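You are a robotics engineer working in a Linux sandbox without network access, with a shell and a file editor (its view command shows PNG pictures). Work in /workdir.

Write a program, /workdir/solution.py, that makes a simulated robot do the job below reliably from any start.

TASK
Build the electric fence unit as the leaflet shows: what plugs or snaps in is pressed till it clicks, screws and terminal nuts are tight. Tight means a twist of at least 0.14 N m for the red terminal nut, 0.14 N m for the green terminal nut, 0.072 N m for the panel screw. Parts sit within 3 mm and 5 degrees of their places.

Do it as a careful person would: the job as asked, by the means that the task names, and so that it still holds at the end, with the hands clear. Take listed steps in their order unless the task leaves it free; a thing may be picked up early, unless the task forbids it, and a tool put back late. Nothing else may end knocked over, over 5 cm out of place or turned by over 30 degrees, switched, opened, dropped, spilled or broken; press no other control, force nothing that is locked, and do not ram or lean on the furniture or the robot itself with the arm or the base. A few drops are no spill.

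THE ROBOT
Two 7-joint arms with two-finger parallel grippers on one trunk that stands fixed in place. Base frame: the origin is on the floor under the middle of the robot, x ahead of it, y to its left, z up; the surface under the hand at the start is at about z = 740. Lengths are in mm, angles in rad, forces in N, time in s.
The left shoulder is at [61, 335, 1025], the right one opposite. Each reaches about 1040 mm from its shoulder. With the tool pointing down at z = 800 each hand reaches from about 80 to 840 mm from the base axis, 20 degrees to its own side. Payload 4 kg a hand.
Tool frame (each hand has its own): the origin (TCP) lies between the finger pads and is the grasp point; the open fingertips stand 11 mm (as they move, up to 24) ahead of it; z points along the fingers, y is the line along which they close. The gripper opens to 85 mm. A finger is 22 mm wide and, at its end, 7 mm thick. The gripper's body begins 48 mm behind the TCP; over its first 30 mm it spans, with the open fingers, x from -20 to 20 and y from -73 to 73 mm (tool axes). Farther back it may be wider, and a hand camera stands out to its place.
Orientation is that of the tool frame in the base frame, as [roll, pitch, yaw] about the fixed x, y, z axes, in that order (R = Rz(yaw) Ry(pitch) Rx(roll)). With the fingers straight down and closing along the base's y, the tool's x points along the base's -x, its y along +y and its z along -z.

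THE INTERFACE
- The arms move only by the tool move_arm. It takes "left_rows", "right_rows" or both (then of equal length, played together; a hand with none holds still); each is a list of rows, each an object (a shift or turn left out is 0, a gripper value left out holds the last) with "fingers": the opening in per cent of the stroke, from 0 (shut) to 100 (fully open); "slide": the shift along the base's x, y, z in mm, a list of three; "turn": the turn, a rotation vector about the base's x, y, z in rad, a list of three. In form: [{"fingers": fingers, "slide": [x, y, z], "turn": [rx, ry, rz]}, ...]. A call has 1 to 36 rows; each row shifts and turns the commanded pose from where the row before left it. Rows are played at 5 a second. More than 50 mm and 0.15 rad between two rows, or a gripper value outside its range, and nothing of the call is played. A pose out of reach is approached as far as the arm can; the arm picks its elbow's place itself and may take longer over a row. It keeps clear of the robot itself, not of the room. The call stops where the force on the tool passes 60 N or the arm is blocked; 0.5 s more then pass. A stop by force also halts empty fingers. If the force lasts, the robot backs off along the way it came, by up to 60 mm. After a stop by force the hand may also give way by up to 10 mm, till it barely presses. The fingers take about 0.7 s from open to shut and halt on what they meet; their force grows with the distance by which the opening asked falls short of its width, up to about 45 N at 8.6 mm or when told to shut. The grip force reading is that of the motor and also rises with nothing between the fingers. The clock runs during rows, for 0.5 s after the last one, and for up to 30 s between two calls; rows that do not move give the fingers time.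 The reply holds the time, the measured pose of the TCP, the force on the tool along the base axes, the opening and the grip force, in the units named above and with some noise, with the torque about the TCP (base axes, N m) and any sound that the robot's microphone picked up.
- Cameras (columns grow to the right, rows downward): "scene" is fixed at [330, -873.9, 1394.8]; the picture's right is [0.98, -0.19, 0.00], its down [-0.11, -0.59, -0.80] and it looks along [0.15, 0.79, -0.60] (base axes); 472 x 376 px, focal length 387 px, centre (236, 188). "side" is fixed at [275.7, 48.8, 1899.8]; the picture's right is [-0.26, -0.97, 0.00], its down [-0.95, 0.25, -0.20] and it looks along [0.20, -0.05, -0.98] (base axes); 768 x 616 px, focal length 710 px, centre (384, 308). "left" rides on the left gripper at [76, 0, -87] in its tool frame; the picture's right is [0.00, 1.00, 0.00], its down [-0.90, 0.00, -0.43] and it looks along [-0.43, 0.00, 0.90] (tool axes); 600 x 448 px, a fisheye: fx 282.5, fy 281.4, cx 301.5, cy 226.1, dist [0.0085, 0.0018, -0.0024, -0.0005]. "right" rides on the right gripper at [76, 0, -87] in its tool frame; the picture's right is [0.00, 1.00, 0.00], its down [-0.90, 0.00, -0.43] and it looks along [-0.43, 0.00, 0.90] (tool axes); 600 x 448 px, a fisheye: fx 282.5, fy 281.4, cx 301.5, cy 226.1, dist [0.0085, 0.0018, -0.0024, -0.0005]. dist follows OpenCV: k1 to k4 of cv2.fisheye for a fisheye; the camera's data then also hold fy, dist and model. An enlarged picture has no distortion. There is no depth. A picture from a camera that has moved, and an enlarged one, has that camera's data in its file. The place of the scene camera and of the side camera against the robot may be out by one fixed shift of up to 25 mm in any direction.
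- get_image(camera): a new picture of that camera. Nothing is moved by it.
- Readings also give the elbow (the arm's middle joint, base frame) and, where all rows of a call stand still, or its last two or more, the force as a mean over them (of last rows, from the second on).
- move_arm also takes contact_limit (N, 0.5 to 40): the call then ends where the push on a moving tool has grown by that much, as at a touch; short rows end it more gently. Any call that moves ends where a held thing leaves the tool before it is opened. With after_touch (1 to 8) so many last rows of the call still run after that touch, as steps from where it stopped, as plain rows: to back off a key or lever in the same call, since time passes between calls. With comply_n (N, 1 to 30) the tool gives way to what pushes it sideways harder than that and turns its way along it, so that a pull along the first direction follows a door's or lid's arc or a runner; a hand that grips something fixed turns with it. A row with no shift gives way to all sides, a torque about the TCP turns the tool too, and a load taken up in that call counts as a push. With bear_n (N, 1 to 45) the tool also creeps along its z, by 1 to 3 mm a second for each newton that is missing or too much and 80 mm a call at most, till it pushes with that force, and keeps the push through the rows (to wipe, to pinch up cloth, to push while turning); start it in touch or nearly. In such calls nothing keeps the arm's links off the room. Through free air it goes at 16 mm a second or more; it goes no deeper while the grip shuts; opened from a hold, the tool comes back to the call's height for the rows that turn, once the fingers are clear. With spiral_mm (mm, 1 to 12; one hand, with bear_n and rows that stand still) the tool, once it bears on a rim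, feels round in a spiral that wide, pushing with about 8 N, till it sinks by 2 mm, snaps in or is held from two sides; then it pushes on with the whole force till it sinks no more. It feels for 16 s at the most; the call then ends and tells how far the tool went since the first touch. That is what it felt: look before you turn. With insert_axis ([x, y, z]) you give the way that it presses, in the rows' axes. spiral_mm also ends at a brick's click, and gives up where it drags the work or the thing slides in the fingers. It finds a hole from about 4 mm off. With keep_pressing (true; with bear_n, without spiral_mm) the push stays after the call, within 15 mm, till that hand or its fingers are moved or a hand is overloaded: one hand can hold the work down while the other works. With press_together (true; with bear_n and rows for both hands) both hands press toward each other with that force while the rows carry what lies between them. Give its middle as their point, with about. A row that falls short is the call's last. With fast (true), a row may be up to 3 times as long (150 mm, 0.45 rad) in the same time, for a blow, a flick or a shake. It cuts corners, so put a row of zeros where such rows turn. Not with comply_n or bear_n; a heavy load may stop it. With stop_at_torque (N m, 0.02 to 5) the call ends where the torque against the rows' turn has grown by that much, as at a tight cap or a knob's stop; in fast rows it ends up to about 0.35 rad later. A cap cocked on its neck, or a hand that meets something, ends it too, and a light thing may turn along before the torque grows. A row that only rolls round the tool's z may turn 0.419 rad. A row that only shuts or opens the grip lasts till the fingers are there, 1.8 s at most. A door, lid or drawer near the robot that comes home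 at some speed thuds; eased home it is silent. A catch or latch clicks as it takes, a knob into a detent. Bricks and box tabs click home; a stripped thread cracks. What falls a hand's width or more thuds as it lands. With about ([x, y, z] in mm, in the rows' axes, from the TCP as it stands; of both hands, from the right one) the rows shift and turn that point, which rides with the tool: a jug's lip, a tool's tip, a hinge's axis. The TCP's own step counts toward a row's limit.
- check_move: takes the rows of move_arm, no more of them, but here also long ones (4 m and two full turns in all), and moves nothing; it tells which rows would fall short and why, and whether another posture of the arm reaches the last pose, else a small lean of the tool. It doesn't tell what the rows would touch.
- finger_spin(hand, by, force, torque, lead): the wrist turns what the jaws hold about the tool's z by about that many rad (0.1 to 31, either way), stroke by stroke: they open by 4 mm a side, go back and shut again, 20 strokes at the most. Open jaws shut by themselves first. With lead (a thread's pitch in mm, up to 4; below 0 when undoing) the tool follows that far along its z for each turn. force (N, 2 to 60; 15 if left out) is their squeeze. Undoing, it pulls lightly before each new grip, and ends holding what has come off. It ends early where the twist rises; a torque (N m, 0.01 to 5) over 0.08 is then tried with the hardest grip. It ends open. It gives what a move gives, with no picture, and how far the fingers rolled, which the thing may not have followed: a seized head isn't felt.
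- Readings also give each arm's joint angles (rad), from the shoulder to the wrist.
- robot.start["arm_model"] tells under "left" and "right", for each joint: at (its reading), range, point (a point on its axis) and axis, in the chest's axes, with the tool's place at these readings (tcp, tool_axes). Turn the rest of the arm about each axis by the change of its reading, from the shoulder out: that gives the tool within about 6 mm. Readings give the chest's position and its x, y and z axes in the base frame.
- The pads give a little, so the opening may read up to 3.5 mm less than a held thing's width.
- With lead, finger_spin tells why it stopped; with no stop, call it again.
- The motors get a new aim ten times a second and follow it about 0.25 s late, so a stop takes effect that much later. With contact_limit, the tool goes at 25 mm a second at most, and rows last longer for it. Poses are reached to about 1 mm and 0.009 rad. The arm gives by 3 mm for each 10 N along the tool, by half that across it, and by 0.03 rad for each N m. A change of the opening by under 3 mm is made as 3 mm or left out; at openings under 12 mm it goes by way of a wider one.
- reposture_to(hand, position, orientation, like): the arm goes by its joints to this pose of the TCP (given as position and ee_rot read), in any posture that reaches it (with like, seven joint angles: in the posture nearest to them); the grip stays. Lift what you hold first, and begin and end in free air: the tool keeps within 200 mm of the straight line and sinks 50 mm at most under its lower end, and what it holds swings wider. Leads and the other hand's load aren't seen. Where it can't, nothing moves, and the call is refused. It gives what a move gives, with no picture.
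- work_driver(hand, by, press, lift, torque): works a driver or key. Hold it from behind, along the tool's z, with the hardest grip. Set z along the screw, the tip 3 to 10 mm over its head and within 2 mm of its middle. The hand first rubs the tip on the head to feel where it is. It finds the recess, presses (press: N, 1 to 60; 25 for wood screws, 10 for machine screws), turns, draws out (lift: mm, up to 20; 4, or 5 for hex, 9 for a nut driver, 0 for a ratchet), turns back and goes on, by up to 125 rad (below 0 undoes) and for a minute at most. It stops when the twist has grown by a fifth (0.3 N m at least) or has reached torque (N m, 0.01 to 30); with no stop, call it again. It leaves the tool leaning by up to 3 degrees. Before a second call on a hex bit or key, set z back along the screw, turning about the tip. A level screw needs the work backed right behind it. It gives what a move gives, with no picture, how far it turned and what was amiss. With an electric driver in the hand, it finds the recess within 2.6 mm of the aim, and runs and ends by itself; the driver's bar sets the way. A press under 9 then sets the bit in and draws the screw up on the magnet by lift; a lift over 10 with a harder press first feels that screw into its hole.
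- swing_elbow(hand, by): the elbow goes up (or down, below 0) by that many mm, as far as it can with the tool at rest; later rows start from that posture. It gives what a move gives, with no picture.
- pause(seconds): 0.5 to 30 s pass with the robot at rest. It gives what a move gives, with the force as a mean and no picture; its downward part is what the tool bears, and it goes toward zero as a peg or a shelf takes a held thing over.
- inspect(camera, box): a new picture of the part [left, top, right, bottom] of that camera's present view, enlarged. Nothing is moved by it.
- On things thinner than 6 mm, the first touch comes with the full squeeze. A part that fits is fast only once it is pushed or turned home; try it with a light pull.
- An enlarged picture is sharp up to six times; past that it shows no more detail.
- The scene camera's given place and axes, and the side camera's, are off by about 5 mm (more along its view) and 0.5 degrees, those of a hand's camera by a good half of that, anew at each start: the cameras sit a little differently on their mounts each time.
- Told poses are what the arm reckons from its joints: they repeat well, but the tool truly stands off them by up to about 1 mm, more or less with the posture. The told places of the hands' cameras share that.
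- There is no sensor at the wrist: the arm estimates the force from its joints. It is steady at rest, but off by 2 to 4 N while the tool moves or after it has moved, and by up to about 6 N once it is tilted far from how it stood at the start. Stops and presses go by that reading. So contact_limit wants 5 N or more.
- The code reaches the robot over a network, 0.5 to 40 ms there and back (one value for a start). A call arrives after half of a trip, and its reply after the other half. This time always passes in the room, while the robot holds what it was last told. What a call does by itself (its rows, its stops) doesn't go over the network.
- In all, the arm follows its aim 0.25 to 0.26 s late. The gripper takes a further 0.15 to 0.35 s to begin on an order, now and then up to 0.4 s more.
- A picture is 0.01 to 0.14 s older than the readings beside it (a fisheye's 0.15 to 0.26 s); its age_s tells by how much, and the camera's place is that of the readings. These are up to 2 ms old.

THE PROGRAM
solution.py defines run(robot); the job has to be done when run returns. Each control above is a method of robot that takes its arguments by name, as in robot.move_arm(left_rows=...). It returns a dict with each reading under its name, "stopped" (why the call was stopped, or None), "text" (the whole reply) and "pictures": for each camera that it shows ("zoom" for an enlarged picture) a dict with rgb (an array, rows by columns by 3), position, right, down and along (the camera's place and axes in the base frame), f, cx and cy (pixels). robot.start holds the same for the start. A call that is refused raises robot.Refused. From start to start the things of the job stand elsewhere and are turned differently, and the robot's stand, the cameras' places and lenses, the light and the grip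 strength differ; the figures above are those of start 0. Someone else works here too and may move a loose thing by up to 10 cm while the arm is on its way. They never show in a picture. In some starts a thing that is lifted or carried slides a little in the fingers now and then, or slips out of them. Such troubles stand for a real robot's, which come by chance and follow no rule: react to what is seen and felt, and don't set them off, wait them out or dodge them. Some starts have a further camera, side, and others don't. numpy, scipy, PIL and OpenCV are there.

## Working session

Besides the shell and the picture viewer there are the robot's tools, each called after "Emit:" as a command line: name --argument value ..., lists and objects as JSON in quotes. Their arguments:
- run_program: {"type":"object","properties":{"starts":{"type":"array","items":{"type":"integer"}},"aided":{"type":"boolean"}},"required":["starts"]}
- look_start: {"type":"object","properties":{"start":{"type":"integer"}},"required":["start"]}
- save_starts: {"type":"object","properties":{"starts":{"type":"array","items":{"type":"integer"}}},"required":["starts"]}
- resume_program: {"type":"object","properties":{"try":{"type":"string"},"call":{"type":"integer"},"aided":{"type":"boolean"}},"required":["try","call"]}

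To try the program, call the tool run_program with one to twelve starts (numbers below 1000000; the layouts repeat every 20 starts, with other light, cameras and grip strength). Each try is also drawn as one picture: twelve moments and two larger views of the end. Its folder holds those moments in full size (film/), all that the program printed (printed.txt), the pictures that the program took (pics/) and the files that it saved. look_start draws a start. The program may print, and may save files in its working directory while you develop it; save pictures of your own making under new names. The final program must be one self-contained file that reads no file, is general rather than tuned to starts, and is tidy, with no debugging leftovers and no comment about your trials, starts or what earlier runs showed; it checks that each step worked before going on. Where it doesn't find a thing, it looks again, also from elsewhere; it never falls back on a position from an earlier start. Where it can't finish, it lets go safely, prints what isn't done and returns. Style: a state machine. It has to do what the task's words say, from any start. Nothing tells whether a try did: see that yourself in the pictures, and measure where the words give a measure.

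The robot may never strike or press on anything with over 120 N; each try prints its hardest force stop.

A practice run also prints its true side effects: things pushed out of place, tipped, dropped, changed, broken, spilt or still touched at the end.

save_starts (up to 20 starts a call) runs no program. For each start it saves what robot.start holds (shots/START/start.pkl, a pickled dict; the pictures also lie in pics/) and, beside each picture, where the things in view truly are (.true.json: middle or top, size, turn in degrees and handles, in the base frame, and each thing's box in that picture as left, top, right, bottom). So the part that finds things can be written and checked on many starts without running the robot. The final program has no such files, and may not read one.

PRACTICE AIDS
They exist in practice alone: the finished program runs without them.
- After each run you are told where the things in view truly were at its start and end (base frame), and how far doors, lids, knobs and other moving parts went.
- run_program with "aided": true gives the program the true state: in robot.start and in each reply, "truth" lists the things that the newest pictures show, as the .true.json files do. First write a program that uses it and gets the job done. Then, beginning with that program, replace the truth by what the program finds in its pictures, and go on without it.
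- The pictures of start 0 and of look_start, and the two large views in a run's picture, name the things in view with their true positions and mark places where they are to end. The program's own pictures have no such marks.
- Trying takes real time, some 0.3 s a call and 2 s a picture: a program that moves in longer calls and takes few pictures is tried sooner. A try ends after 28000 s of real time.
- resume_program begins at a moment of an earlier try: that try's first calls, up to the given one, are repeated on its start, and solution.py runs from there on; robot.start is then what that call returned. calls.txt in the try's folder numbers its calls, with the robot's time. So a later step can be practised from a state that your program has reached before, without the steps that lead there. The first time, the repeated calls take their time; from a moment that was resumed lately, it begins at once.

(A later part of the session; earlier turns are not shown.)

Emit:
resume_program --try "032_start148" --call 362

```text
start 148: the program ran to its end; ended at 938 s after 205 calls; force stops 0; side effects: none; picture: runs/035_start148/film.png
truly, at the start (base frame, mm): battery pack middle [502.0, 320.0, 767.0], turned -7.0 degrees; pulse capacitor middle [546.0, -334.0, 764.0], turned 179.0 degrees; pulse transformer middle [661.0, -205.0, 766.0], turned -150.0 degrees; round siren middle [784.0, -280.0, 758.0], turned 40.0 degrees; control board middle [514.0, 499.0, 756.0], turned -46.0 degrees; fence unit panel middle [701.0, 379.0, 766.0], turned 102.0 degrees; plug-in relay middle [793.0, -135.0, 754.0], turned 137.0 degrees; red fuse middle [515.0, -125.0, 759.0], turned -90.0 degrees; yellow fuse middle [515.0, -165.0, 759.0], turned -90.0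 degrees; panel screw middle [630.0, -314.0, 748.0], turned -129.0 degrees; rocker switch middle [886.0, -365.0, 752.0], turned 158.0 degrees; rocker switch middle [593.0, -283.0, 752.0], turned -47.0 degrees; rocker switch middle [643.0, -81.0, 752.0], turned -96.0 degrees; rocker switch middle [683.0, -126.0, 752.0], turned 167.0 degrees; voltage display middle [589.0, -79.0, 750.0], turned -83.0 degrees; pulse lamp middle [651.0, -278.0, 752.0], turned -178.0 degrees
truly, at the end (base frame, mm): battery pack middle [730.0, 167.0, 777.0], turned -90.0 degrees; pulse capacitor middle [730.0, 94.0, 774.0], turned 90.0 degrees; pulse transformer middle [731.0, 28.0, 776.0], turned -90.0 degrees; round siren middle [651.0, 32.0, 768.0], turned 24.0 degrees; control board middle [650.0, 134.0, 784.0], turned -90.0 degrees; fence unit panel middle [701.0, 379.0, 766.0], turned 102.0 degrees; plug-in relay middle [650.0, 168.0, 786.0], turned 89.0 degrees; red fuse middle [650.0, 112.0, 782.0], turned -91.0 degrees; yellow fuse middle [649.0, 91.0, 782.0], turned -90.0 degrees; panel screw middle [630.0, -314.0, 748.0], turned -129.0 degrees; panel screw middle [791.0, -60.0, 748.0], turned -46.0 degrees; rocker switch middle [886.0, -365.0, 752.0], turned 158.0 degrees; rocker switch middle [593.0, -283.0, 752.0], turned -47.0 degrees; rocker switch middle [643.0, -81.0, 752.0], turned -96.0 degrees; rocker switch middle [683.0, -126.0, 752.0], turned 167.0 degrees; voltage display middle [589.0, -79.0, 750.0], turned -83.0 degrees
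pre [-0.0 -0.2] mid [-0.0 -0.2 34.8] end [-0.2 -0.2  6.2]
left 600 0 2 pre [ 0.5 -0.2] mid [-0.0  0.6 14.1] end [-0.6 -0.6  5.7]
left 600 0 3 pre [ 0.2 -0.2] mid [ 0.3 -0.3 12.3] end [-0.1  0.1  5.1]
left 600 0 3 pre [ 0.4  0.5] mid [ 0.4 -0.0 11.7] end [-1.1 -0.5  6.4]
left 480 150 1 pre [ 0.5  0.3] mid [  0.5   0.3  34.9] end [-0.2 -0.2  5.2]
left 480 150 2 pre [-0.0  0.2] mid [ 0.5 -0.1 13.3] end [ 0.1  0.3  5.8]
left 480 150 1 pre [-0.0  0.0] mid [-0.0  0.0 35.1] end [ 0.2 -0.3  5.1]
left 480 150 2 pre [-0.1 -0.1] mid [  0.4   0.7  14.6] end [ 0.0 -0.5  6.1]
left 480 150 3 pre [ 0.5  0.3] mid [-0.6  0.1 12.2] end [-0.5 -0.1  6.1]
left 480 150 3 pre [-0.1  0.5] mid [  0.0   0.1  11.7] end [ 0.2 -0.5  7.0]
right 650 90 1 pre [ 0.3 -0.3] mid [ 0.3 -0.3 34.3] end [-0.2 -0.3  5.8]
right 650 90 2 pre [ 0.5 -0.2] mid [-0.4  0.1 13.9] end [ 0.0 -0.1  6.6]
right 650 90 1 pre [ 0.5 -0.0] mid [ 0.5 -0.0 34.7] end [-0.4  0.1  6.5]
right 650 90 2 pre [ 0.2 -0.1] mid [  0.2   0.6  14.1] end [-0.1 -0.2  5.2]
right 650 90 3 pre [ 0.2 -0.2] mid [-0.4 -0.1 12.1] end [ 0.1  0.9  6.3]
right 650 90 3 pre [ 0.2  0.0] mid [-0.2  0.1 11.8] end [-0.1  0.3  5.4]
right 500 -40 1 pre [ 0.3 -0.4] mid [ 0.3 -0.4 35.5] end [ 0.7 -0.1  5.7]
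right 500 -40 2 pre [-0.2 -0.1] mid [  0.3   0.6  13.1] end [ 0.1  0.3  6.4]
right 500 -40 1 pre [-0.1 -0.3] mid [-0.1 -0.3 36.1] end [ 0.3  0.5  6.0]
right 500 -40 2 pre [-0.3  0.1] mid [  0.4   0.0  13.6] end [ 0.1 -0.8  5.7]
right 500 -40 3 pre [ 0.1  0.2] mid [-0.1  0.4 12.4] end [ 0.1 -0.2  6.2]
right 500 -40 3 pre [-0.2 -0.1] mid [-0.1  0.4 11.7] end [-0.0  0.0  6.1]
right 600 0 1 pre [ 0.1  0.2] mid [  0.1   0.2  35.0] end [ 0.4  0.0  6.0]
right 600 0 2 pre [ 0.5 -0.4] mid [  0.1   0.2  14.2] end [-0.3 -0.1  5.4]
right 600 0 1 pre [ 0.5  0.3] mid [  0.5   0.3  35.3] end [ 0.3 -0.2  6.2]
right 600 0 2 pre [-0.1  0.6] mid [ 0.3 -0.5 14.1] end [-0.3  0.0  5.5]
right 600 0 3 pre [ 0.0 -0.2] mid [ 0.4 -0.6 12.3] end [ 0.1  0.6  5.8]
right 600 0 3 pre [ 0.4  0.3] mid [  0.3   0.3  12.2] end [-0.3  0.1  6.6]
right 480 150 1 pre [ 0.1  0.4] mid [  0.1   0.4  34.6] end [ 0.3  0.0  5.5]
right 480 150 2 pre [ 0.5  0.1] mid [-0.2  0.1 13.7] end [-0.2  0.4  6.0]
right 480 150 1 pre [-0.0 -0.7] mid [-0.0 -0.7 35.5] end [-1.0  0.2  5.4]
right 480 150 2 pre [ 0.2 -0.1] mid [-0.2  0.1 13.9] end [-0.3 -0.1  6.5]
right 480 150 3 pre [ 0.2 -0.1] mid [-0.9 -0.3 11.8] end [ 0.6 -0.3  6.5]
right 480 150 3 pre [ 0.2 -0.5] mid [-0.5  0.2 12.2] end [ 0.7  0.0  5.9]
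```

```bash
cd /workdir; python3 - <<'EOF'
import re,glob,numpy as np
np.set_printoptions(precision=1,suppress=True,linewidth=200,sign=' ',floatmode='fixed')
def vec(s,k=0): return np.array([float(x) for x in re.findall(r'\[(.*?)\]',s)[k].split()])
Z=[]
for run in sorted(glob.glob('runs/03[0-2]_*')+glob.glob('runs/028_*')):
    step=''
    for l in open(run+'/log.txt'):
        w=l.split()
        if len(w)<2: continue
        if w[1]=='==': step=' '.join(w[2:5])
        if w[1]=='parent' and ('fuse' in step or 'relay' in step):
            v=vec(l); Z.append(v[2])
            if v[2]>0.3 or v[2]<-2 or np.linalg.norm(v[:2])>2.5: print(run[5:],step,l.strip())
print(len(Z),np.percentile(Z,[1,10,50,90,99]))
EOF
cat dev/drops.py
```

```text
028_start72 align relay 374   parent [-0.4  -6.69  0.06] -0.52 0.39
028_start72 align relay 650   parent [ 5.56 -1.25 -0.06] 1.95 0.29
028_start72 align relay 765   parent [ 3.68 -1.62  0.07] 2.0 0.31
028_start72 verify relay 789   parent [ 0.43 -3.08 -1.16] 0.99 0.35
028_start72 align red fuse 814   parent [-0.4  -5.89  0.39] 2.3 0.43
030_start90 align yellow fuse 476   parent [ 1.27 -4.41  0.89] 2.19 0.53
030_start90 align yellow fuse 524   parent [-1.67  4.38 -0.62] -0.03 0.9
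032_start148 verify yellow fuse 604   parent [-2.77 -0.39  3.32] -1.52 0.75
241 [-1.4 -1.1 -0.8 -0.4  0.3]
# deliberate drops, to practise the recovery
MODES = {(590, -50): 'panel', (540, -50): 'panel', (540, 0): 0, (640, 50): 2, (690, 50): 4, (640, 100): 6,
         (690, -50): 'T1', (590, 100): 'T1', (540, 150): 'T2', (640, 150): 'T2'}
LIMIT = 1350
_X = dict(mode=None, truth={})
_choose, _carry, _search, _look = Job.choose, Job.carry, Job.search, Hand.look
def choose(self):
    if _X['mode'] is None:
        c = self.bench.housing[:2, 3]
        _X['mode'] = m = MODES[min(MODES, key=lambda k: np.linalg.norm(c - k))]
        _X['rng'] = np.random.default_rng(int(abs(c[0] * 1000)))
        rng = _X['rng']
        if m in ('panel', 'T2'):
            rest = [self.todo[9:][i] for i in rng.permutation(11)]
            self.todo = [self.todo[8]] + rest
        elif m == 'T1':
            first = [self.todo[i] for i in ((3, 6, 5, 7, 4, 0, 1, 2, 8) if c[1] < 0 else (0, 1, 2, 3, 7, 5, 6, 4, 8))]
            self.todo = first
        else:
            self.todo = [s for s in self.todo[:9] if m > 3 or s.parent is not BOARD]
        note('MODE', m)
    if _D['t'] > LIMIT: return None
    return _choose(self)
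def _inside(job, p, more): 
    q = carry(inverse(job.bench.housing), p); return abs(q[0]) < 85 + more and abs(q[1]) < 120 + more
def carry_(self):
    m, rng, hand, step = _X['mode'], _X['rng'], self.hand, self.todo[0]
    n = STEPS.index(step); over = m not in ('T1', 'T2', 'T') and (m != 'M' or rng.random() < 0.6)
    if self.progress.takes > 1 or (m in ('panel', 'T2') and n == 8) or (isinstance(m, int) and n < m): return _carry(self)
    go = hand.go; mid = carry(self.held, self.part.kind.model.middle); early = not over and rng.random() < 0.3
    def drop(poses, i):
        rows = hand.rows(poses[:i + 1]); rows[max(i - 1, 0)]['fingers'] = float(min(100, (hand.opening + 14) / 0.85))
        hand.read(self.robot.move_arm(**{hand.name + '_rows': rows})); hand.play([], rest=3); hand.grip(0)
        _X['drop'] = hand.pose @ self.held; _X['over'] = over
        note('DROP', self.part.kind.name, carry(inverse(self.bench.housing), carry(hand.pose, mid)), 'over' if over else 'table')
        raise Setback('dropped')
    def go2(poses, opening=None, **o):
        if 'rest' not in o:
            if early: drop(poses, int(rng.integers(len(poses))))
            return go(poses, opening, **o)
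        if over and rng.random() < 0.3:
            go(poses, opening, **o); drop([shifted(hand.pose, (*rng.normal(0, 1, 2), -3))], 0)
        ok = [i for i, T in enumerate(poses) if _inside(self, carry(T, mid), (0 if n != 8 else 60) if over else 15) == over]
        drop(poses, int(rng.choice(ok)) if ok else 0)
    hand.go = go2
    try: return _carry(self)
    finally: del hand.go
def _truth(job):
    t = job.robot.get_image(camera='scene').get('truth') or []
    t2 = job.robot.get_image(camera=job.hand.name).get('truth') or []
    t, t2 = (x.get('things', x) if isinstance(x, dict) else x for x in (t, t2))
    return list({(x['name'], *x['centre']): x for x in [*t, *t2]}.values())
_NAMES = {'panel': 'unit panel', 'red rocker': 'rocker', 'black rocker': 'rocker'}
def _where(job):
    kind = job.part.kind; known = [carry(T, mdl.middle) for mdl, T in job.bench.placed() if mdl.high[2] == kind.model.high[2]] + _X.setdefault('gone', [])
    c = [x for x in _truth(job) if _NAMES.get(kind.name, kind.name) in x['name'] and all(np.linalg.norm(np.array(x['centre']) - k) > 5 for k in known)]
    return min(c, key=lambda x: np.linalg.norm(np.array(x['centre']) - _X['drop'][:3, 3])) if c else None
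def search(self):
    if 'drop' not in _X: return _search(self)
    true = _where(self); note('TRUTH', true and (carry(inverse(self.bench.housing), true['centre']), true['centre'], true['yaw'], true['tilt']))
    if not _X['over'] or CLOSED:
        del _X['drop']; return _search(self)
    place = np.array([*self.part.middle[:2], TABLE]); kind = self.part.kind; b = self.bench
    hand = self.use_nearest(place); sets = {}; n0 = _D['n']
    for name, centre, dist in (('dsearch', place, 320), ('dunit', carry(b.housing, 50 * UP), 280)):
        views = []
        for x, y in SEARCH_GRID:
            hand.fly(hand.viewpoint(centre + (x, y, 0), dist), self.relief, STROKE); views.append(hand.look(box=CLEAR_VIEW))
        keep(self, name, views, b.placed())
    true = _where(self)
    if true and true['centre'][2] > 700:
        _X['gone'].append(np.array(true['centre'], float))
        part = self.part; part.pose = shifted(np.eye(4), np.array(true['centre']) - kind.model.middle)
        try:
            hand = self.use_nearest(part.middle)
            hand.fly(hand.viewpoint(part.middle, 200 + 0.7 * kind.size.max()), self.relief, STROKE)
            views = [hand.look_at(kind.model, part.pose, 20)]
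            for slant in (0.75, 1.05):
                if len(views) < 3: views += itertools.islice(self.slant_views(slant, 20), 2)
            keep(self, 'dsight', views, b.placed())
        except Setback as e: note('views failed', e)
    pickle.dump(dict(kind=kind.name, drop=_X.pop('drop'), true=true, first=n0 + 1, last=_D['n'], state=_state(self)), open(f'drop_{n0 + 1:03d}.pk', 'wb'))
    self.todo.pop(0); self.progress = Progress(); self.plan = None
    return self.choose
CLOSED = False
carry_.__name__ = 'carry'
Job.choose, Job.carry, Job.search = choose, carry_, search
```

```bash
cd /workdir; wc -l src/*; cat src/s80_job.py
```

```text
    12 src/s00_head.py
   175 src/s10_geometry.py
   139 src/s20_models.py
   120 src/s25_kit.py
   270 src/s30_view.py
   263 src/s40_arm.py
   247 src/s50_find.py
   275 src/s60_bench.py
   266 src/s70_plan.py
   606 src/s80_job.py
  2373 total
# ----------------------------------------------------------------------------
# The job: a state machine. Each state is a method that returns the next one.
# ----------------------------------------------------------------------------

LOOKOUTS = ((600, 0), (600, 170), (600, -170), (480, 80), (720, 80))
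CALIBRATION_VIEWS = ((290, 0.0, 0.0), (290, 1.3, 0.0), (270, -1.3, -0.1), (250, -2.7, -0.3))
SURVEY_GRID = ((-140, 60), (30, 60), (190, 60), (190, 240), (30, 240), (-140, 240), (-140, 430), (30, 430), (190, 430))
SURVEY_SHIFTS = ((0, 0), (-50, 80), (20, -50), (-90, 20))
SEARCH_GRID = ((-55, -55), (55, -55), (55, 55), (-55, 55))
MOST_SETBACKS = 12
MOST_TAKES = 12
MOST_ALIGNMENTS = 4
SNAP_FORCE = 28


class Progress:
    """How the present step has gone so far."""

    def __init__(self):
        self.setbacks = self.surveys = self.takes = self.asides = self.alignments = self.spins = 0
        self.misses = []        # where the part has been missed since it was last seen
        self.failed_grasps = []
        self.in_seat = self.fast = self.stalled = False
        self.turned = 0.0


class Job:
    def __init__(self, robot):
        self.robot = robot
        self.right, self.left = self.hands = Hand(robot, "right"), Hand(robot, "left")
        self.hand = self.left
        self.bench = Bench()
        self.relief = self.bench.relief()
        self.todo = list(STEPS)
        self.progress = Progress()
        self.part = self.plan = None
        self.held = None        # the part's pose in the tool's frame
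        self.offset = None      # the pose in which it is to be let go, in its seat's frame
        self.home = None        # the tool's pose that brings it there
        self.state = self.locate

    def run(self):
        while self.state is not None:
            try:
                #D note('==', self.state.__name__, self.todo[0].kind.name if self.todo else '', job=self)
                self.state = self.state()
            except (Setback, self.robot.Refused) as setback:
                print(f"{self.state.__name__}: {setback}")
                #D note('SETBACK', setback)
                self.progress.setbacks += 1
                self.state = self.recover if self.progress.setbacks < MOST_SETBACKS else self.stop

    # What the states share

    def park(self):
        place = (330, 600 * self.hand.side, TABLE + 300)
        self.hand.fly(tool_pose(place, self.hand.bearing(place) + math.pi), self.relief, STROKE)

    def use(self, hand):
        """Makes this the working hand, with the other one out of its way."""
        if hand is not self.hand:
            self.park()
            self.hand = hand
        return hand

    def hands_in_turn(self):
        return sorted(self.hands, key=lambda hand: hand is not self.hand)

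    def use_nearest(self, point):
        """Uses the hand that has a point better within its reach; the working one where they are about equal."""
        return self.use(min(self.hands, key=lambda hand: np.linalg.norm(point - hand.shoulder) - 60 * (hand is self.hand)))

    def view_housing(self, distance, twist=0.0, lean=0.0):
        hand, housing = self.hand, self.bench.housing
        hand.fly(hand.viewpoint(carry(housing, RIM * UP), distance, twist, (0, lean, 0)), self.relief, STROKE)
        return hand.look(carry(housing, rectangle(200, 270, RIM)))

    def slant_views(self, target, slants, border):
        """Pictures of the part from one side after another, at the first of these slants at which a point on it shows."""
        part, relief, taken = self.part, self.bench.relief(self.part), []
        for hand, T in (option for slant in slants for option in slant_viewpoints(self.hands_in_turn(), relief, target, slant)):
            if all(np.linalg.norm(turn_between(T, other)) > 0.9 for other in taken):
                if self.use(hand).can_follow(hand.path(hand.pose, T, hand.yaw, hand.winding(T))):
                    hand.fly(T, self.relief, STROKE)
                    taken.append(T)
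                    yield hand.look_at(part.kind.model, part.pose, border, self.bench.around(part))

    def make_out(self, view):
        """Finds how the part lies, from a view from above and two from the sides. Gives its pose and a score."""
        part, kind = self.part, self.part.kind
        part.askew = kind is PANEL or self.bench.is_over_unit(part.middle)
        if not part.askew:
            part.pose = max([(0.3, kind, part.pose), *sightings([view], [kind], True)], key=lambda one: one[0])[2]
        views = [view, *itertools.islice(self.slant_views(part.middle, (0.75, 1.05, 1.3), 15 + 10 * part.askew), 2)]
        T, score = (part.pose, 0.0) if part.askew else settle(views, kind, part.pose)
        if part.askew or (score < 0.45 and not self.progress.asides):
            found, share = disentangle(views, kind, part.pose)
            if part.askew or share > 0.5:
                T, score, part.askew = found, share + 0.1, True
        #D note('  made out', 'askew' if part.askew else '', round(score, 2)); keep(self, 'slant', views, [(kind.model, T)])
        return T, score

    def find_parent(self, step, at):
        """Measures anew where a step's parent is, as the unit has some play in its fixture. The step's part is
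        in the way `at` a pose. Gives the parent's pose, and a close view of the seat."""
        bench, parent = self.bench, step.parent
        T = bench.pose_of(parent)
        blockers = [(model, place) for model, place in bench.unit() if model is not parent.model]
        views = [self.hand.look(None, blockers), self.hand.look_at(step.kind.model, T @ step.seat, 25, blockers)]
        useful, model = (views[:1], EMPTY_HOUSING) if parent is HOUSING else (views, parent.model)
        useful = [view.behind([(step.kind.model, at)]) for view in useful]
        near, far = (fit_pose(useful, model, start, (2, 2, 0.5, 0.002, 0.002, 0.01))
                     for start in (T, search_pose(useful, model, T, (4, 4, 0, 0.02))))
        T, share = near if near[1] > far[1] + 0.05 else far
        #D note('  parent', (T - bench.pose_of(parent))[:3, 3], round(yaw_of(T) / DEG, 2), round(share, 2)); keep(self, 'parent', [v.behind([(step.kind.model, at)]) for v in views], [(parent.model, T)])
        if share < 0.25:
            raise Setback(f"the {parent.name} is not seen where it should be")
        bench.housing = flat_pose(*(T @ inverse(bench.seat_of(parent)))[:2, 3], TABLE, yaw_of(T))
        return T, views[1].behind([(parent.model, T)])

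    def seat_pose(self, step, parent=None):
        if step.parent is None:
            return step.seat
        return (self.bench.pose_of(step.parent) if parent is None else parent) @ step.seat

    def lies_in_seat(self):
        """Whether a part that has slipped from the fingers has gone straight into its seat."""
        step = self.todo[0]
        off, symmetry = inverse(self.seat_pose(step)) @ self.part.pose, step.kind.symmetry
        return (np.linalg.norm(off[:2, 3]) < 2.5 and -3 < off[2, 3] < step.entry - 2 and lean_of(off) < 5 * DEG
                and abs(wrap(symmetry * yaw_of(off))) <= symmetry * 4 * DEG)

    def load(self):
        """Points of the held part, in the tool's frame."""
        return carry(self.held, self.part.kind.model.edge_points(6.0))

    def proud(self):
        """How far the tool still is over where it is to end."""
        return self.hand.position[2] - self.home[2, 3]

    def see_held(self, blockers=()):
        """Measures how the part sits in the fingers. Gives its pose, and the share of its edges that shows there."""
        hand, kind = self.hand, self.part.kind
        hand.go([], rest=1)
        view = hand.look() if kind is PANEL else hand.look_at(kind.model, hand.pose @ self.held, 10, blockers)
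        T, share = fit_in_hand(view, kind, view.tool @ self.held)
        #D keep(self, 'held', [view], [(kind.model, T)])
        if share >= 0.3 and not self.plan.grasp.rough:
            self.held = inverse(view.tool) @ T
        return T, share

    def beside_seat(self):
        """Whether the held part is seen to have gone down beside its seat. A plug that binds may drag its seat along a little."""
        step = self.plan.step
        seat, middle, slack = self.seat_pose(step), step.kind.model.middle, 8 if step.snaps else 3
        T, share = self.see_held(self.bench.unit())
        #D note('  beside', carry(T, middle) - carry(seat, middle), round(lean_of(T) / DEG, 1), round(share, 2))
        return share > 0.45 and (np.linalg.norm((carry(T, middle) - carry(seat, middle))[:2]) > slack or lean_of(T) > 8 * DEG)

    def let_go(self, T):
        """Opens the fingers, and notes the part as lying at T."""
        self.hand.grip(max(self.hand.opening, self.plan.grasp.width) + OPEN_TO_LEAVE)
        self.held = None
        self.part.pose, self.part.sure, self.part.askew = T, False, False
        self.bench.loose.append(self.part)
        self.relief = self.bench.relief()

    def touch_top(self):
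        """Lowers the shut fingertips onto the part in its seat."""
        step = self.todo[0]
        top = carry(self.seat_pose(step), step.kind.model.high[2] * UP)
        options = pushing_poses(self.hands_in_turn(), self.bench.relief(self.part), top)
        if not options:
            raise Setback(f"there is no room for the fingertips on the {step.kind.name}")
        hand, self.home = options[0]
        self.use(hand).fly(shifted(self.home, 25 * UP), self.relief, 0)
        hand.trim(self.home)
        hand.descend(shifted(self.home, -3 * UP), 20, 7)
        #D note('  top felt', round(self.proud(), 1))

    # Getting to know the table

    def locate(self):
        """Finds the housing."""
        hand, views = self.use(self.right), []
        for place in LOOKOUTS:
            hand.fly(hand.viewpoint(np.array([*place, TABLE]), 450, 0, (0, -0.2, 0)), self.relief, STROKE)
            views.append(hand.look())
            if len(views) > 1:
                T, share = find_white_box(views, EMPTY_HOUSING, (170, 240), RIM)
                #D note('housing', None if T is None else (T[:3, 3], yaw_of(T) / DEG), share); keep(self, 'locate', views, [] if T is None else [(EMPTY_HOUSING, T)])
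                if share > (0.4 if place == LOOKOUTS[-1] else 0.6):
                    self.bench.housing = flat_pose(*T[:2, 3], TABLE, yaw_of(T))
                    self.relief = self.bench.relief()
                    return self.calibrate
        print("The housing is not to be seen.")
        return self.stop

    def calibrate(self):
        """Measures, on the housing, how each camera sits on its hand."""
        change = self.progress.setbacks % 4
        for hand in self.hands:
            self.use(hand)
            views = [self.view_housing(distance + 8 * change, (twist + 0.2 * change) * hand.side, lean)
                     for distance, twist, lean in CALIBRATION_VIEWS]
            housing, mount, error = calibrate(views, self.bench.housing)
            #D note('calibrated', housing[:3, 3], yaw_of(housing) / DEG, mount[:3, 3], round(error, 2)); keep(self, 'calib', views, [(HOUSING.model, housing)])
            if error > 2:
                raise Setback(f"the {hand.name} camera's views of the housing differ by {error:.1f} mm")
            self.bench.housing, hand.mount = housing, mount
        return self.survey

    def survey(self):
        """Looks over the table on both sides of the housing, and notes all that stands there."""
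        shift = SURVEY_SHIFTS[self.progress.surveys % len(SURVEY_SHIFTS)]
        self.progress.surveys += 1
        views, wide_views = [], []
        for hand in self.hands_in_turn():
            self.use(hand)
            for x, y in np.add(SURVEY_GRID, shift):
                target = self.bench.housing[:3, 3] + (x, y * hand.side, 0)
                hand.fly(hand.viewpoint(target, 370), self.relief, STROKE)
                views.append(hand.look(box=CLEAR_VIEW))
                wide_views.append(hand.look())
        #D keep(self, 'survey', views + wide_views, None)
        self.bench.take_stock(views, wide_views, [step.kind for step in self.todo])
        self.relief = self.bench.relief()
        return self.choose

    def search(self):
        """Looks for a lost part round the place where it was last seen."""
        place = np.array([*self.progress.misses[0][:2], TABLE])
        hand, views, count = self.use_nearest(place), [], len(self.bench.loose)
        for x, y in SEARCH_GRID:
            hand.fly(hand.viewpoint(place + (x, y, 0), 320), self.relief, STROKE)
            views.append(hand.look(box=CLEAR_VIEW))
        #D keep(self, 'search', views, None)
        self.bench.find_parts(views, [step.kind for step in self.todo if step.kind is self.part.kind], True, place)
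        self.relief = self.bench.relief()
        return self.choose if len(self.bench.loose) > count else self.survey

    # Taking a part

    def choose(self):
        """Picks the part for the next step."""
        if not self.todo:
            return self.stop
        step = self.todo[0]
        parts = [part for part in self.bench.loose if part.kind is step.kind]
        if parts:
            self.part = min(parts, key=lambda part: np.linalg.norm(part.middle - self.seat_pose(step)[:3, 3]))
            return self.sight
        if self.progress.surveys < len(SURVEY_SHIFTS):
            return self.survey
        print(f"No {step.kind.name} is to be seen.")
        return self.stop

    def sight(self):
        """Looks at the part from above, to be sure of its place; and from the sides, where it may have fallen over."""
        part, kind, place = self.part, self.part.kind, self.part.middle
        hand = self.use_nearest(place)
        hand.fly(hand.viewpoint(place, 200 + 0.7 * kind.size.max()), self.relief, STROKE)
        view = hand.look_at(kind.model, part.pose, 20 if part.sure else 30, self.bench.around(part))
        T, score = examine([view], kind, part.pose)
        if not part.sure or (kind.headings and 0.2 < score < 0.55):
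            T, score = self.make_out(view)
        #D note('  sight', (T - part.pose)[:3, 3], round(wrap(yaw_of(T) - yaw_of(part.pose)) / DEG, 1), 'lean', round(lean_of(T) / DEG), round(score, 2)); keep(self, 'sight', [view], [(kind.model, T)])
        if score < max(0.42 - 0.03 * self.progress.surveys, 0.33) + self.bench.doubt(carry(T, kind.model.middle)):
            raise Setback(f"the {kind.name} is not where it was thought to be")
        part.pose, part.sure, self.progress.misses = T, True, []
        self.bench.note_slots()
        self.relief = self.bench.relief()
        self.progress.in_seat = part.askew and self.lies_in_seat()
        if self.progress.in_seat:
            return self.secure
        return self.orient if kind is RELAY and not (part.fallen or part.askew) else self.prepare
< truncated lines 289-327 >
...w.behind([(PANEL.model, part.pose)])], HOUSING.model, self.bench.housing, (2, 2, 0.5, 0.002, 0.002, 0.01), 2.0)
            self.bench.housing = T if share > 0.4 else self.bench.housing
        tool = plan.start @ plan.grasp.tool
        top = carry(part.pose, kind.model.corners)[:, 2].max()
        hover = shifted(tool, (top + 30 + tip_length(plan.grasp.width) - tool[2, 3]) * UP)
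        hand.fly(hover, self.relief, opening_for(tool, plan.grasp.width, OPEN_TO_TAKE))
        view = hand.look_at(kind.model, part.pose, 15, self.bench.around(part))
        shown = view.open_to(carry(part.pose, kind.model.corners)).mean()
        if shown > 0.5 and not part.askew:
            T, score = examine([view], kind, plan.start, 3.0)
            #D note('  hover', (T - plan.start)[:3, 3], round(wrap(yaw_of(T) - yaw_of(plan.start)) / DEG, 1), round(score, 2)); keep(self, 'hover', [view], [(kind.model, T)])
            if score < 0.28:
                raise Setback(f"the {kind.name} is no longer where it was")
            plan.start = slid_to(plan.start, T, kind.model.middle)
            tool = plan.start @ plan.grasp.tool
        #D else: note('  hidden', round(shown, 2)); keep(self, 'hidden', [view], [(kind.model, plan.start)])
        hand.trim(tool)
        if not hand.descend(tool, 6) and hand.position[2] > tool[2, 3] + 2:
            self.progress.failed_grasps.append(plan.grasp)
            raise Setback(f"the fingers met something beside the {kind.name}")
        return self.take

    def take(self):
        """Shuts the fingers on the part and lifts it."""
        hand, plan, progress = self.hand, self.plan, self.progress
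        if not plan.grasp.fits(hand.grip(0)):
            progress.failed_grasps.append(plan.grasp)
            raise Setback(f"the fingers shut to {hand.opening:.1f} mm on the {self.part.kind.name}")
        self.held = inverse(hand.pose) @ plan.start
        if self.part.askew and not hand.play(hand.column(hand.pose, hand.position[2], hand.position[2] + 12, 3), contact_limit=20):
            progress.failed_grasps.append(plan.grasp)
            self.held = None
            raise Setback(f"the {self.part.kind.name} has not come up with the fingers")
        self.bench.loose.remove(self.part)
        self.relief = self.bench.relief()
        progress.takes += 1
        progress.asides += plan.grasp.rough
        progress.alignments = 0
        hand.rise(20, 8)
        return self.carry

    # Fitting it

    def carry(self):
        """Brings the part over its seat."""
        hand, step = self.hand, self.plan.step
        hover = shifted(self.seat_pose(step) @ self.offset @ inverse(self.held), (step.hover - self.offset[2, 3]) * UP)
        hand.fly(hover, self.relief, load=self.load())
        if not hand.descend(hover):
            raise Setback(f"the hand was stopped over the {step.kind.name}'s seat: {hand.reply['stopped']}")
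        return self.align

    def align(self):
        """Measures how the part sits in the fingers and where its seat is, and lines the two up."""
        hand, step, kind = self.hand, self.plan.step, self.part.kind
        self.progress.alignments += 1
        T, share = self.see_held()
        if not self.plan.grasp.fits(hand.opening) or (share < 0.3 and step.entry):
            raise Setback(f"the {kind.name} is not seen in the fingers")
        parent = None if step.parent is None or kind is PANEL else self.find_parent(step, T)[0]
        self.home = self.seat_pose(step, parent) @ self.offset @ inverse(self.held)
        hand.trim(self.home)
        return self.insert

    def insert(self):
        """Lowers the part till it touches, and presses it home. Where that has failed before, it feels for the seat."""
        hand, step, progress = self.hand, self.plan.step, self.progress
        early = self.offset[2, 3]
        drops_in, brink = early > step.let_go[0] + 1, step.entry - early
        hand.latched = False
        untouched = hand.descend(shifted(self.home, (0 if drops_in else -3) * UP), brink + 7, 7)
        #D note('  touch', round(self.proud(), 1), untouched)
        if not self.plan.grasp.fits(hand.opening):
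            raise Setback(f"the {step.kind.name} has left the fingers")
        if not step.entry or (drops_in and untouched):
            return self.release
        if self.proud() > brink + 3:
            return self.withdraw

        def on_brink():
            return not hand.latched and self.proud() > max(brink - 3, 3)

        force = 18 if step.snaps else 6 if step.thread else 12
        hand.press(force)
        #D note('  pressed', 0, round(self.proud(), 1), hand.latched, hand.position - self.home[:3, 3])
        for spiral in (2.5, 5.0)[:progress.alignments - 1]:
            if on_brink():
                hand.press(max(force, 10), spiral_mm=spiral)
                hand.press(force)
                #D note('  pressed', spiral, round(self.proud(), 1), hand.latched, hand.position - self.home[:3, 3])
        for force in (SNAP_FORCE, SNAP_FORCE + 8) if step.snaps else ():
            if not hand.latched and not on_brink():
                hand.press(force)
                #D note('  pressed', force, round(self.proud(), 1), hand.latched, hand.position - self.home[:3, 3])
        if not (step.snaps and hand.latched) and (self.proud() > 3 or (step.snaps or progress.alignments > 1) and self.beside_seat()):
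            return self.withdraw
        if drops_in and self.proud() < -1:
            hand.rise(-self.proud())
        return self.release

    def withdraw(self):
        """Lifts a part that has not gone in, to line it up anew."""
        step, progress = self.plan.step, self.progress
        self.hand.rise(max(step.hover - self.offset[2, 3] - self.proud(), 5), 8)
        if progress.alignments < MOST_ALIGNMENTS:
            return self.align
        progress.failed_grasps.append(self.plan.grasp)
        raise Setback(f"the {step.kind.name} does not go into its seat")

    def release(self):
        """Lets go and draws the fingers straight up."""
        step = self.plan.step
        self.let_go(self.seat_pose(step))
        self.progress.in_seat = step.parent is not None
        self.hand.rise(step.hover + 5, 12)
        self.progress.fast = step.snaps and self.hand.latched
        return self.secure if self.progress.in_seat else self.sight

    def secure(self):
        """Chooses what the part in its seat still needs."""
        step = self.todo[0]
        if self.progress.fast or not (step.snaps or step.thread):
            return self.verify
        return self.push if step.snaps else self.tighten

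    def push(self):
        """Presses a part that has not clicked with the shut fingertips; takes it anew if it does not go home."""
        self.touch_top()
        hand, progress = self.hand, self.progress
        hand.latched = False
        for force in (SNAP_FORCE + 4, SNAP_FORCE + 14):
            if not hand.latched and self.proud() < self.todo[0].entry + 2:
                hand.press(force)
        proud = self.proud()
        hand.rise(30, 10)
        #D note('  pushed', round(proud, 1), hand.latched)
        progress.fast = progress.in_seat = hand.latched or abs(proud) < 1.5
        if progress.fast:
            return self.verify
        self.part.pose = shifted(self.part.pose, proud * UP)
        return self.prepare

    def tighten(self):
        """Brings the hand that can stand straightest over a screw or a nut there."""
        step = self.todo[0]
        grip = step.kind.grips[0]

        def tool_over(hand, parent=None):
            point = carry(self.seat_pose(step, parent), grip.point)
            T = tool_pose(point + (tip_length(grip.width) - grip.depths[0]) * UP, hand.bearing(point) + math.pi)
            return hand.within_reach(T, point, (REACH[0], REACH[1] - 3))

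        hand = self.use(min(self.hands_in_turn(), key=lambda hand: round(np.linalg.norm(yaw_and_lean(tool_over(hand))[1]) / 0.02)))
        hand.fly(shifted(tool_over(hand), 45 * UP), self.relief, grip.width + OPEN_TO_TAKE)
        self.home = tool_over(hand, self.find_parent(step, self.part.pose)[0])
        return self.straddle

    def straddle(self):
        """Shuts the fingers on the screw or the nut. A screw's head is so low that they must all but touch the panel."""
        hand, step, progress = self.hand, self.todo[0], self.progress
        hand.trim(self.home)
        if step.kind is SCREW:
            if hand.descend(shifted(self.home, -6 * UP), 13, 6) or self.proud() > 4.5:
                raise Setback("the fingers do not reach the panel beside the screw")
            #D note('  panel felt', round(self.proud(), 1))
            hand.rise(1 if progress.turned else 4)
        elif not hand.descend(shifted(self.home, step.thread.left_after(progress.turned) * UP), 6):
            raise Setback(f"the fingers met something beside the {step.kind.name}")
        if not -3.5 < hand.grip(0) - step.kind.grips[0].width < 2.5:
            progress.in_seat = hand.opening > 2
            raise Setback(f"the fingers shut to {hand.opening:.1f} mm on the {step.kind.name}")
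        if not progress.turned:
            hand.press(6)
        return self.turn

    def turn(self):
        """Runs it down its thread for a while. It is tight once it holds the twist without turning on. Where the
        fingers slip on it short of the full twist, a smaller margin over the twist required will do."""
        hand, step, progress = self.hand, self.todo[0], self.progress
        thread = step.thread
        torque = thread.torque * np.interp(progress.turned / thread.angle, (1.1, 1.2, 1.9, 2.0), (1, 0.82, 0.82, 0.75))
        lead = 0.05 if step.kind is SCREW and progress.turned else np.clip(thread.left_after(progress.turned) / 3, 0.05, thread.pitch)
        reply = hand.spin(by=19, force=20 if torque > 0.08 else 50, torque=float(torque), lead=float(lead))
        stalled, rolled = "twist" in str(reply["stopped"]), reply["fingers rolled"]
        tight = stalled and rolled < (1.0 if progress.stalled else 0.15)
        progress.turned += max(rolled, 0.01)
        progress.stalled = stalled
        progress.spins += 1
        #D note('  spin', round(torque, 3), reply['fingers rolled'], round(progress.turned, 1), 'over home', round(self.proud(), 1), reply['stopped'])
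        above = shifted(self.home, 18 * UP)
        hand.grip(step.kind.grips[0].width + OPEN_TO_TAKE)
        hand.go(hand.path(hand.pose, above, hand.yaw, hand.winding(above)))
        hand.raise_elbow()
        if tight:
            return self.gauge
        if progress.spins % 9:
            return self.straddle
        progress.turned *= stalled
        raise Setback(f"the {step.kind.name} is not yet tight")

    def gauge(self):
        """Feels whether a screw or a nut that has come tight early is all the way down."""
        step = self.todo[0]
        if self.progress.turned < 0.7 * step.thread.angle:
            self.touch_top()
            if self.proud() > 2:
                raise Setback(f"the {step.kind.name} is stuck short of its seat")
        self.hand.rise(25)
        self.progress.fast = True
        return self.verify

    def verify(self):
        """Looks whether the part sits in its seat; from other sides too, where that is not plain."""
        hand, step, part, progress = self.hand, self.todo[0], self.part, self.progress
        model, spin = part.kind.model, 0.05 if part.kind.symmetry else 0
        for twist in (np.clip(hand.twist(hand.pose), -2.6, 2.6), 0.7, -0.7):
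            if part.kind is PANEL:
                parent, view = None, self.view_housing(300, twist)
            else:
                hand.fly(hand.viewpoint(part.middle, 170 + part.kind.size.max(), twist, aside=0.42), self.relief, STROKE)
                parent, view = self.find_parent(step, part.pose)
            seat = self.seat_pose(step, parent)
            T = search_pose([view], model, seat, (5, 5, 0, spin))
            T, share = fit_pose([view], model, T, (2, 2, 3 if part.kind.size.max() > 40 else 0.01, 0.01, 0.01, spin))
            #D note('  verify', part.kind.name, (T - seat)[:3, 3], turn_between(seat, T) / DEG, round(share, 2)); keep(self, 'verify', [view], [(model, T)])
            if share > 0.35 if progress.fast else share > 0.55 and np.linalg.norm((T - seat)[:3, 3]) < 3.2:
                self.bench.note_fitted(part, step)
                self.todo.pop(0)
                self.progress = Progress()
                return self.choose
        progress.in_seat = progress.fast = False
        if share < 0.45:
            raise Setback(f"the {part.kind.name} is not seen in its seat")
        part.pose = T
        return self.prepare

    # When things go wrong

    def recover(self):
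        """Gets the hand free and clear, and goes back to what is known."""
        hand, part = self.hand, self.part
        if any(hand.mount is NOMINAL_MOUNT for hand in self.hands):
            return self.locate
        hand.play([], rest=4)
        if self.held is not None and hand.opening > 2:
            return self.put_back
        if self.held is not None:
            self.let_go(hand.pose @ self.held)
        elif self.plan is not None and hand.opening < self.plan.grasp.width + 3:
            hand.grip(self.plan.grasp.width + OPEN_TO_LEAVE)
        if hand.position[2] < TABLE + 200:
            hand.back_off(50)
        if self.progress.in_seat:
            return self.secure
        if part not in self.bench.loose:
            return self.survey
        self.progress.misses.append(part.middle)
        if part.kind is PANEL and not part.sure and len(self.progress.misses) == 1:
            part.pose = shifted(part.pose, (TABLE + 40 - part.pose[2, 3]) * UP)
            return self.sight
        self.bench.give_up(part)
        return self.search if len(self.progress.misses) % 4 else self.survey

    def put_back(self):
        """Sets the held part down where it came from."""
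        hand, plan = self.hand, self.plan
        goal = plan.start @ plan.grasp.tool
        hand.fly(shifted(goal, 25 * UP), self.relief, load=self.load())
        hand.trim(goal)
        hand.descend(shifted(goal, -2 * UP), 15, 7)
        self.let_go(plan.start)
        hand.rise(30, 12)
        return self.sight

    def stop(self):
        """Sets down what is still held, takes the hands clear, and says what is not done."""
        hand = self.hand
        try:
            if self.held is not None:
                hand.descend(shifted(hand.pose, (TABLE + 15 - hand.position[2]) * UP))
                self.let_go(hand.pose @ self.held)
            self.park()
        except (Setback, self.robot.Refused) as setback:
            print(f"stop: {setback}")
        if self.todo:
            print("Not fitted: " + ", ".join(step.kind.name for step in self.todo) + ".")
        else:
            print("The fence unit is built.")


def run(robot):
    Job(robot).run()
```

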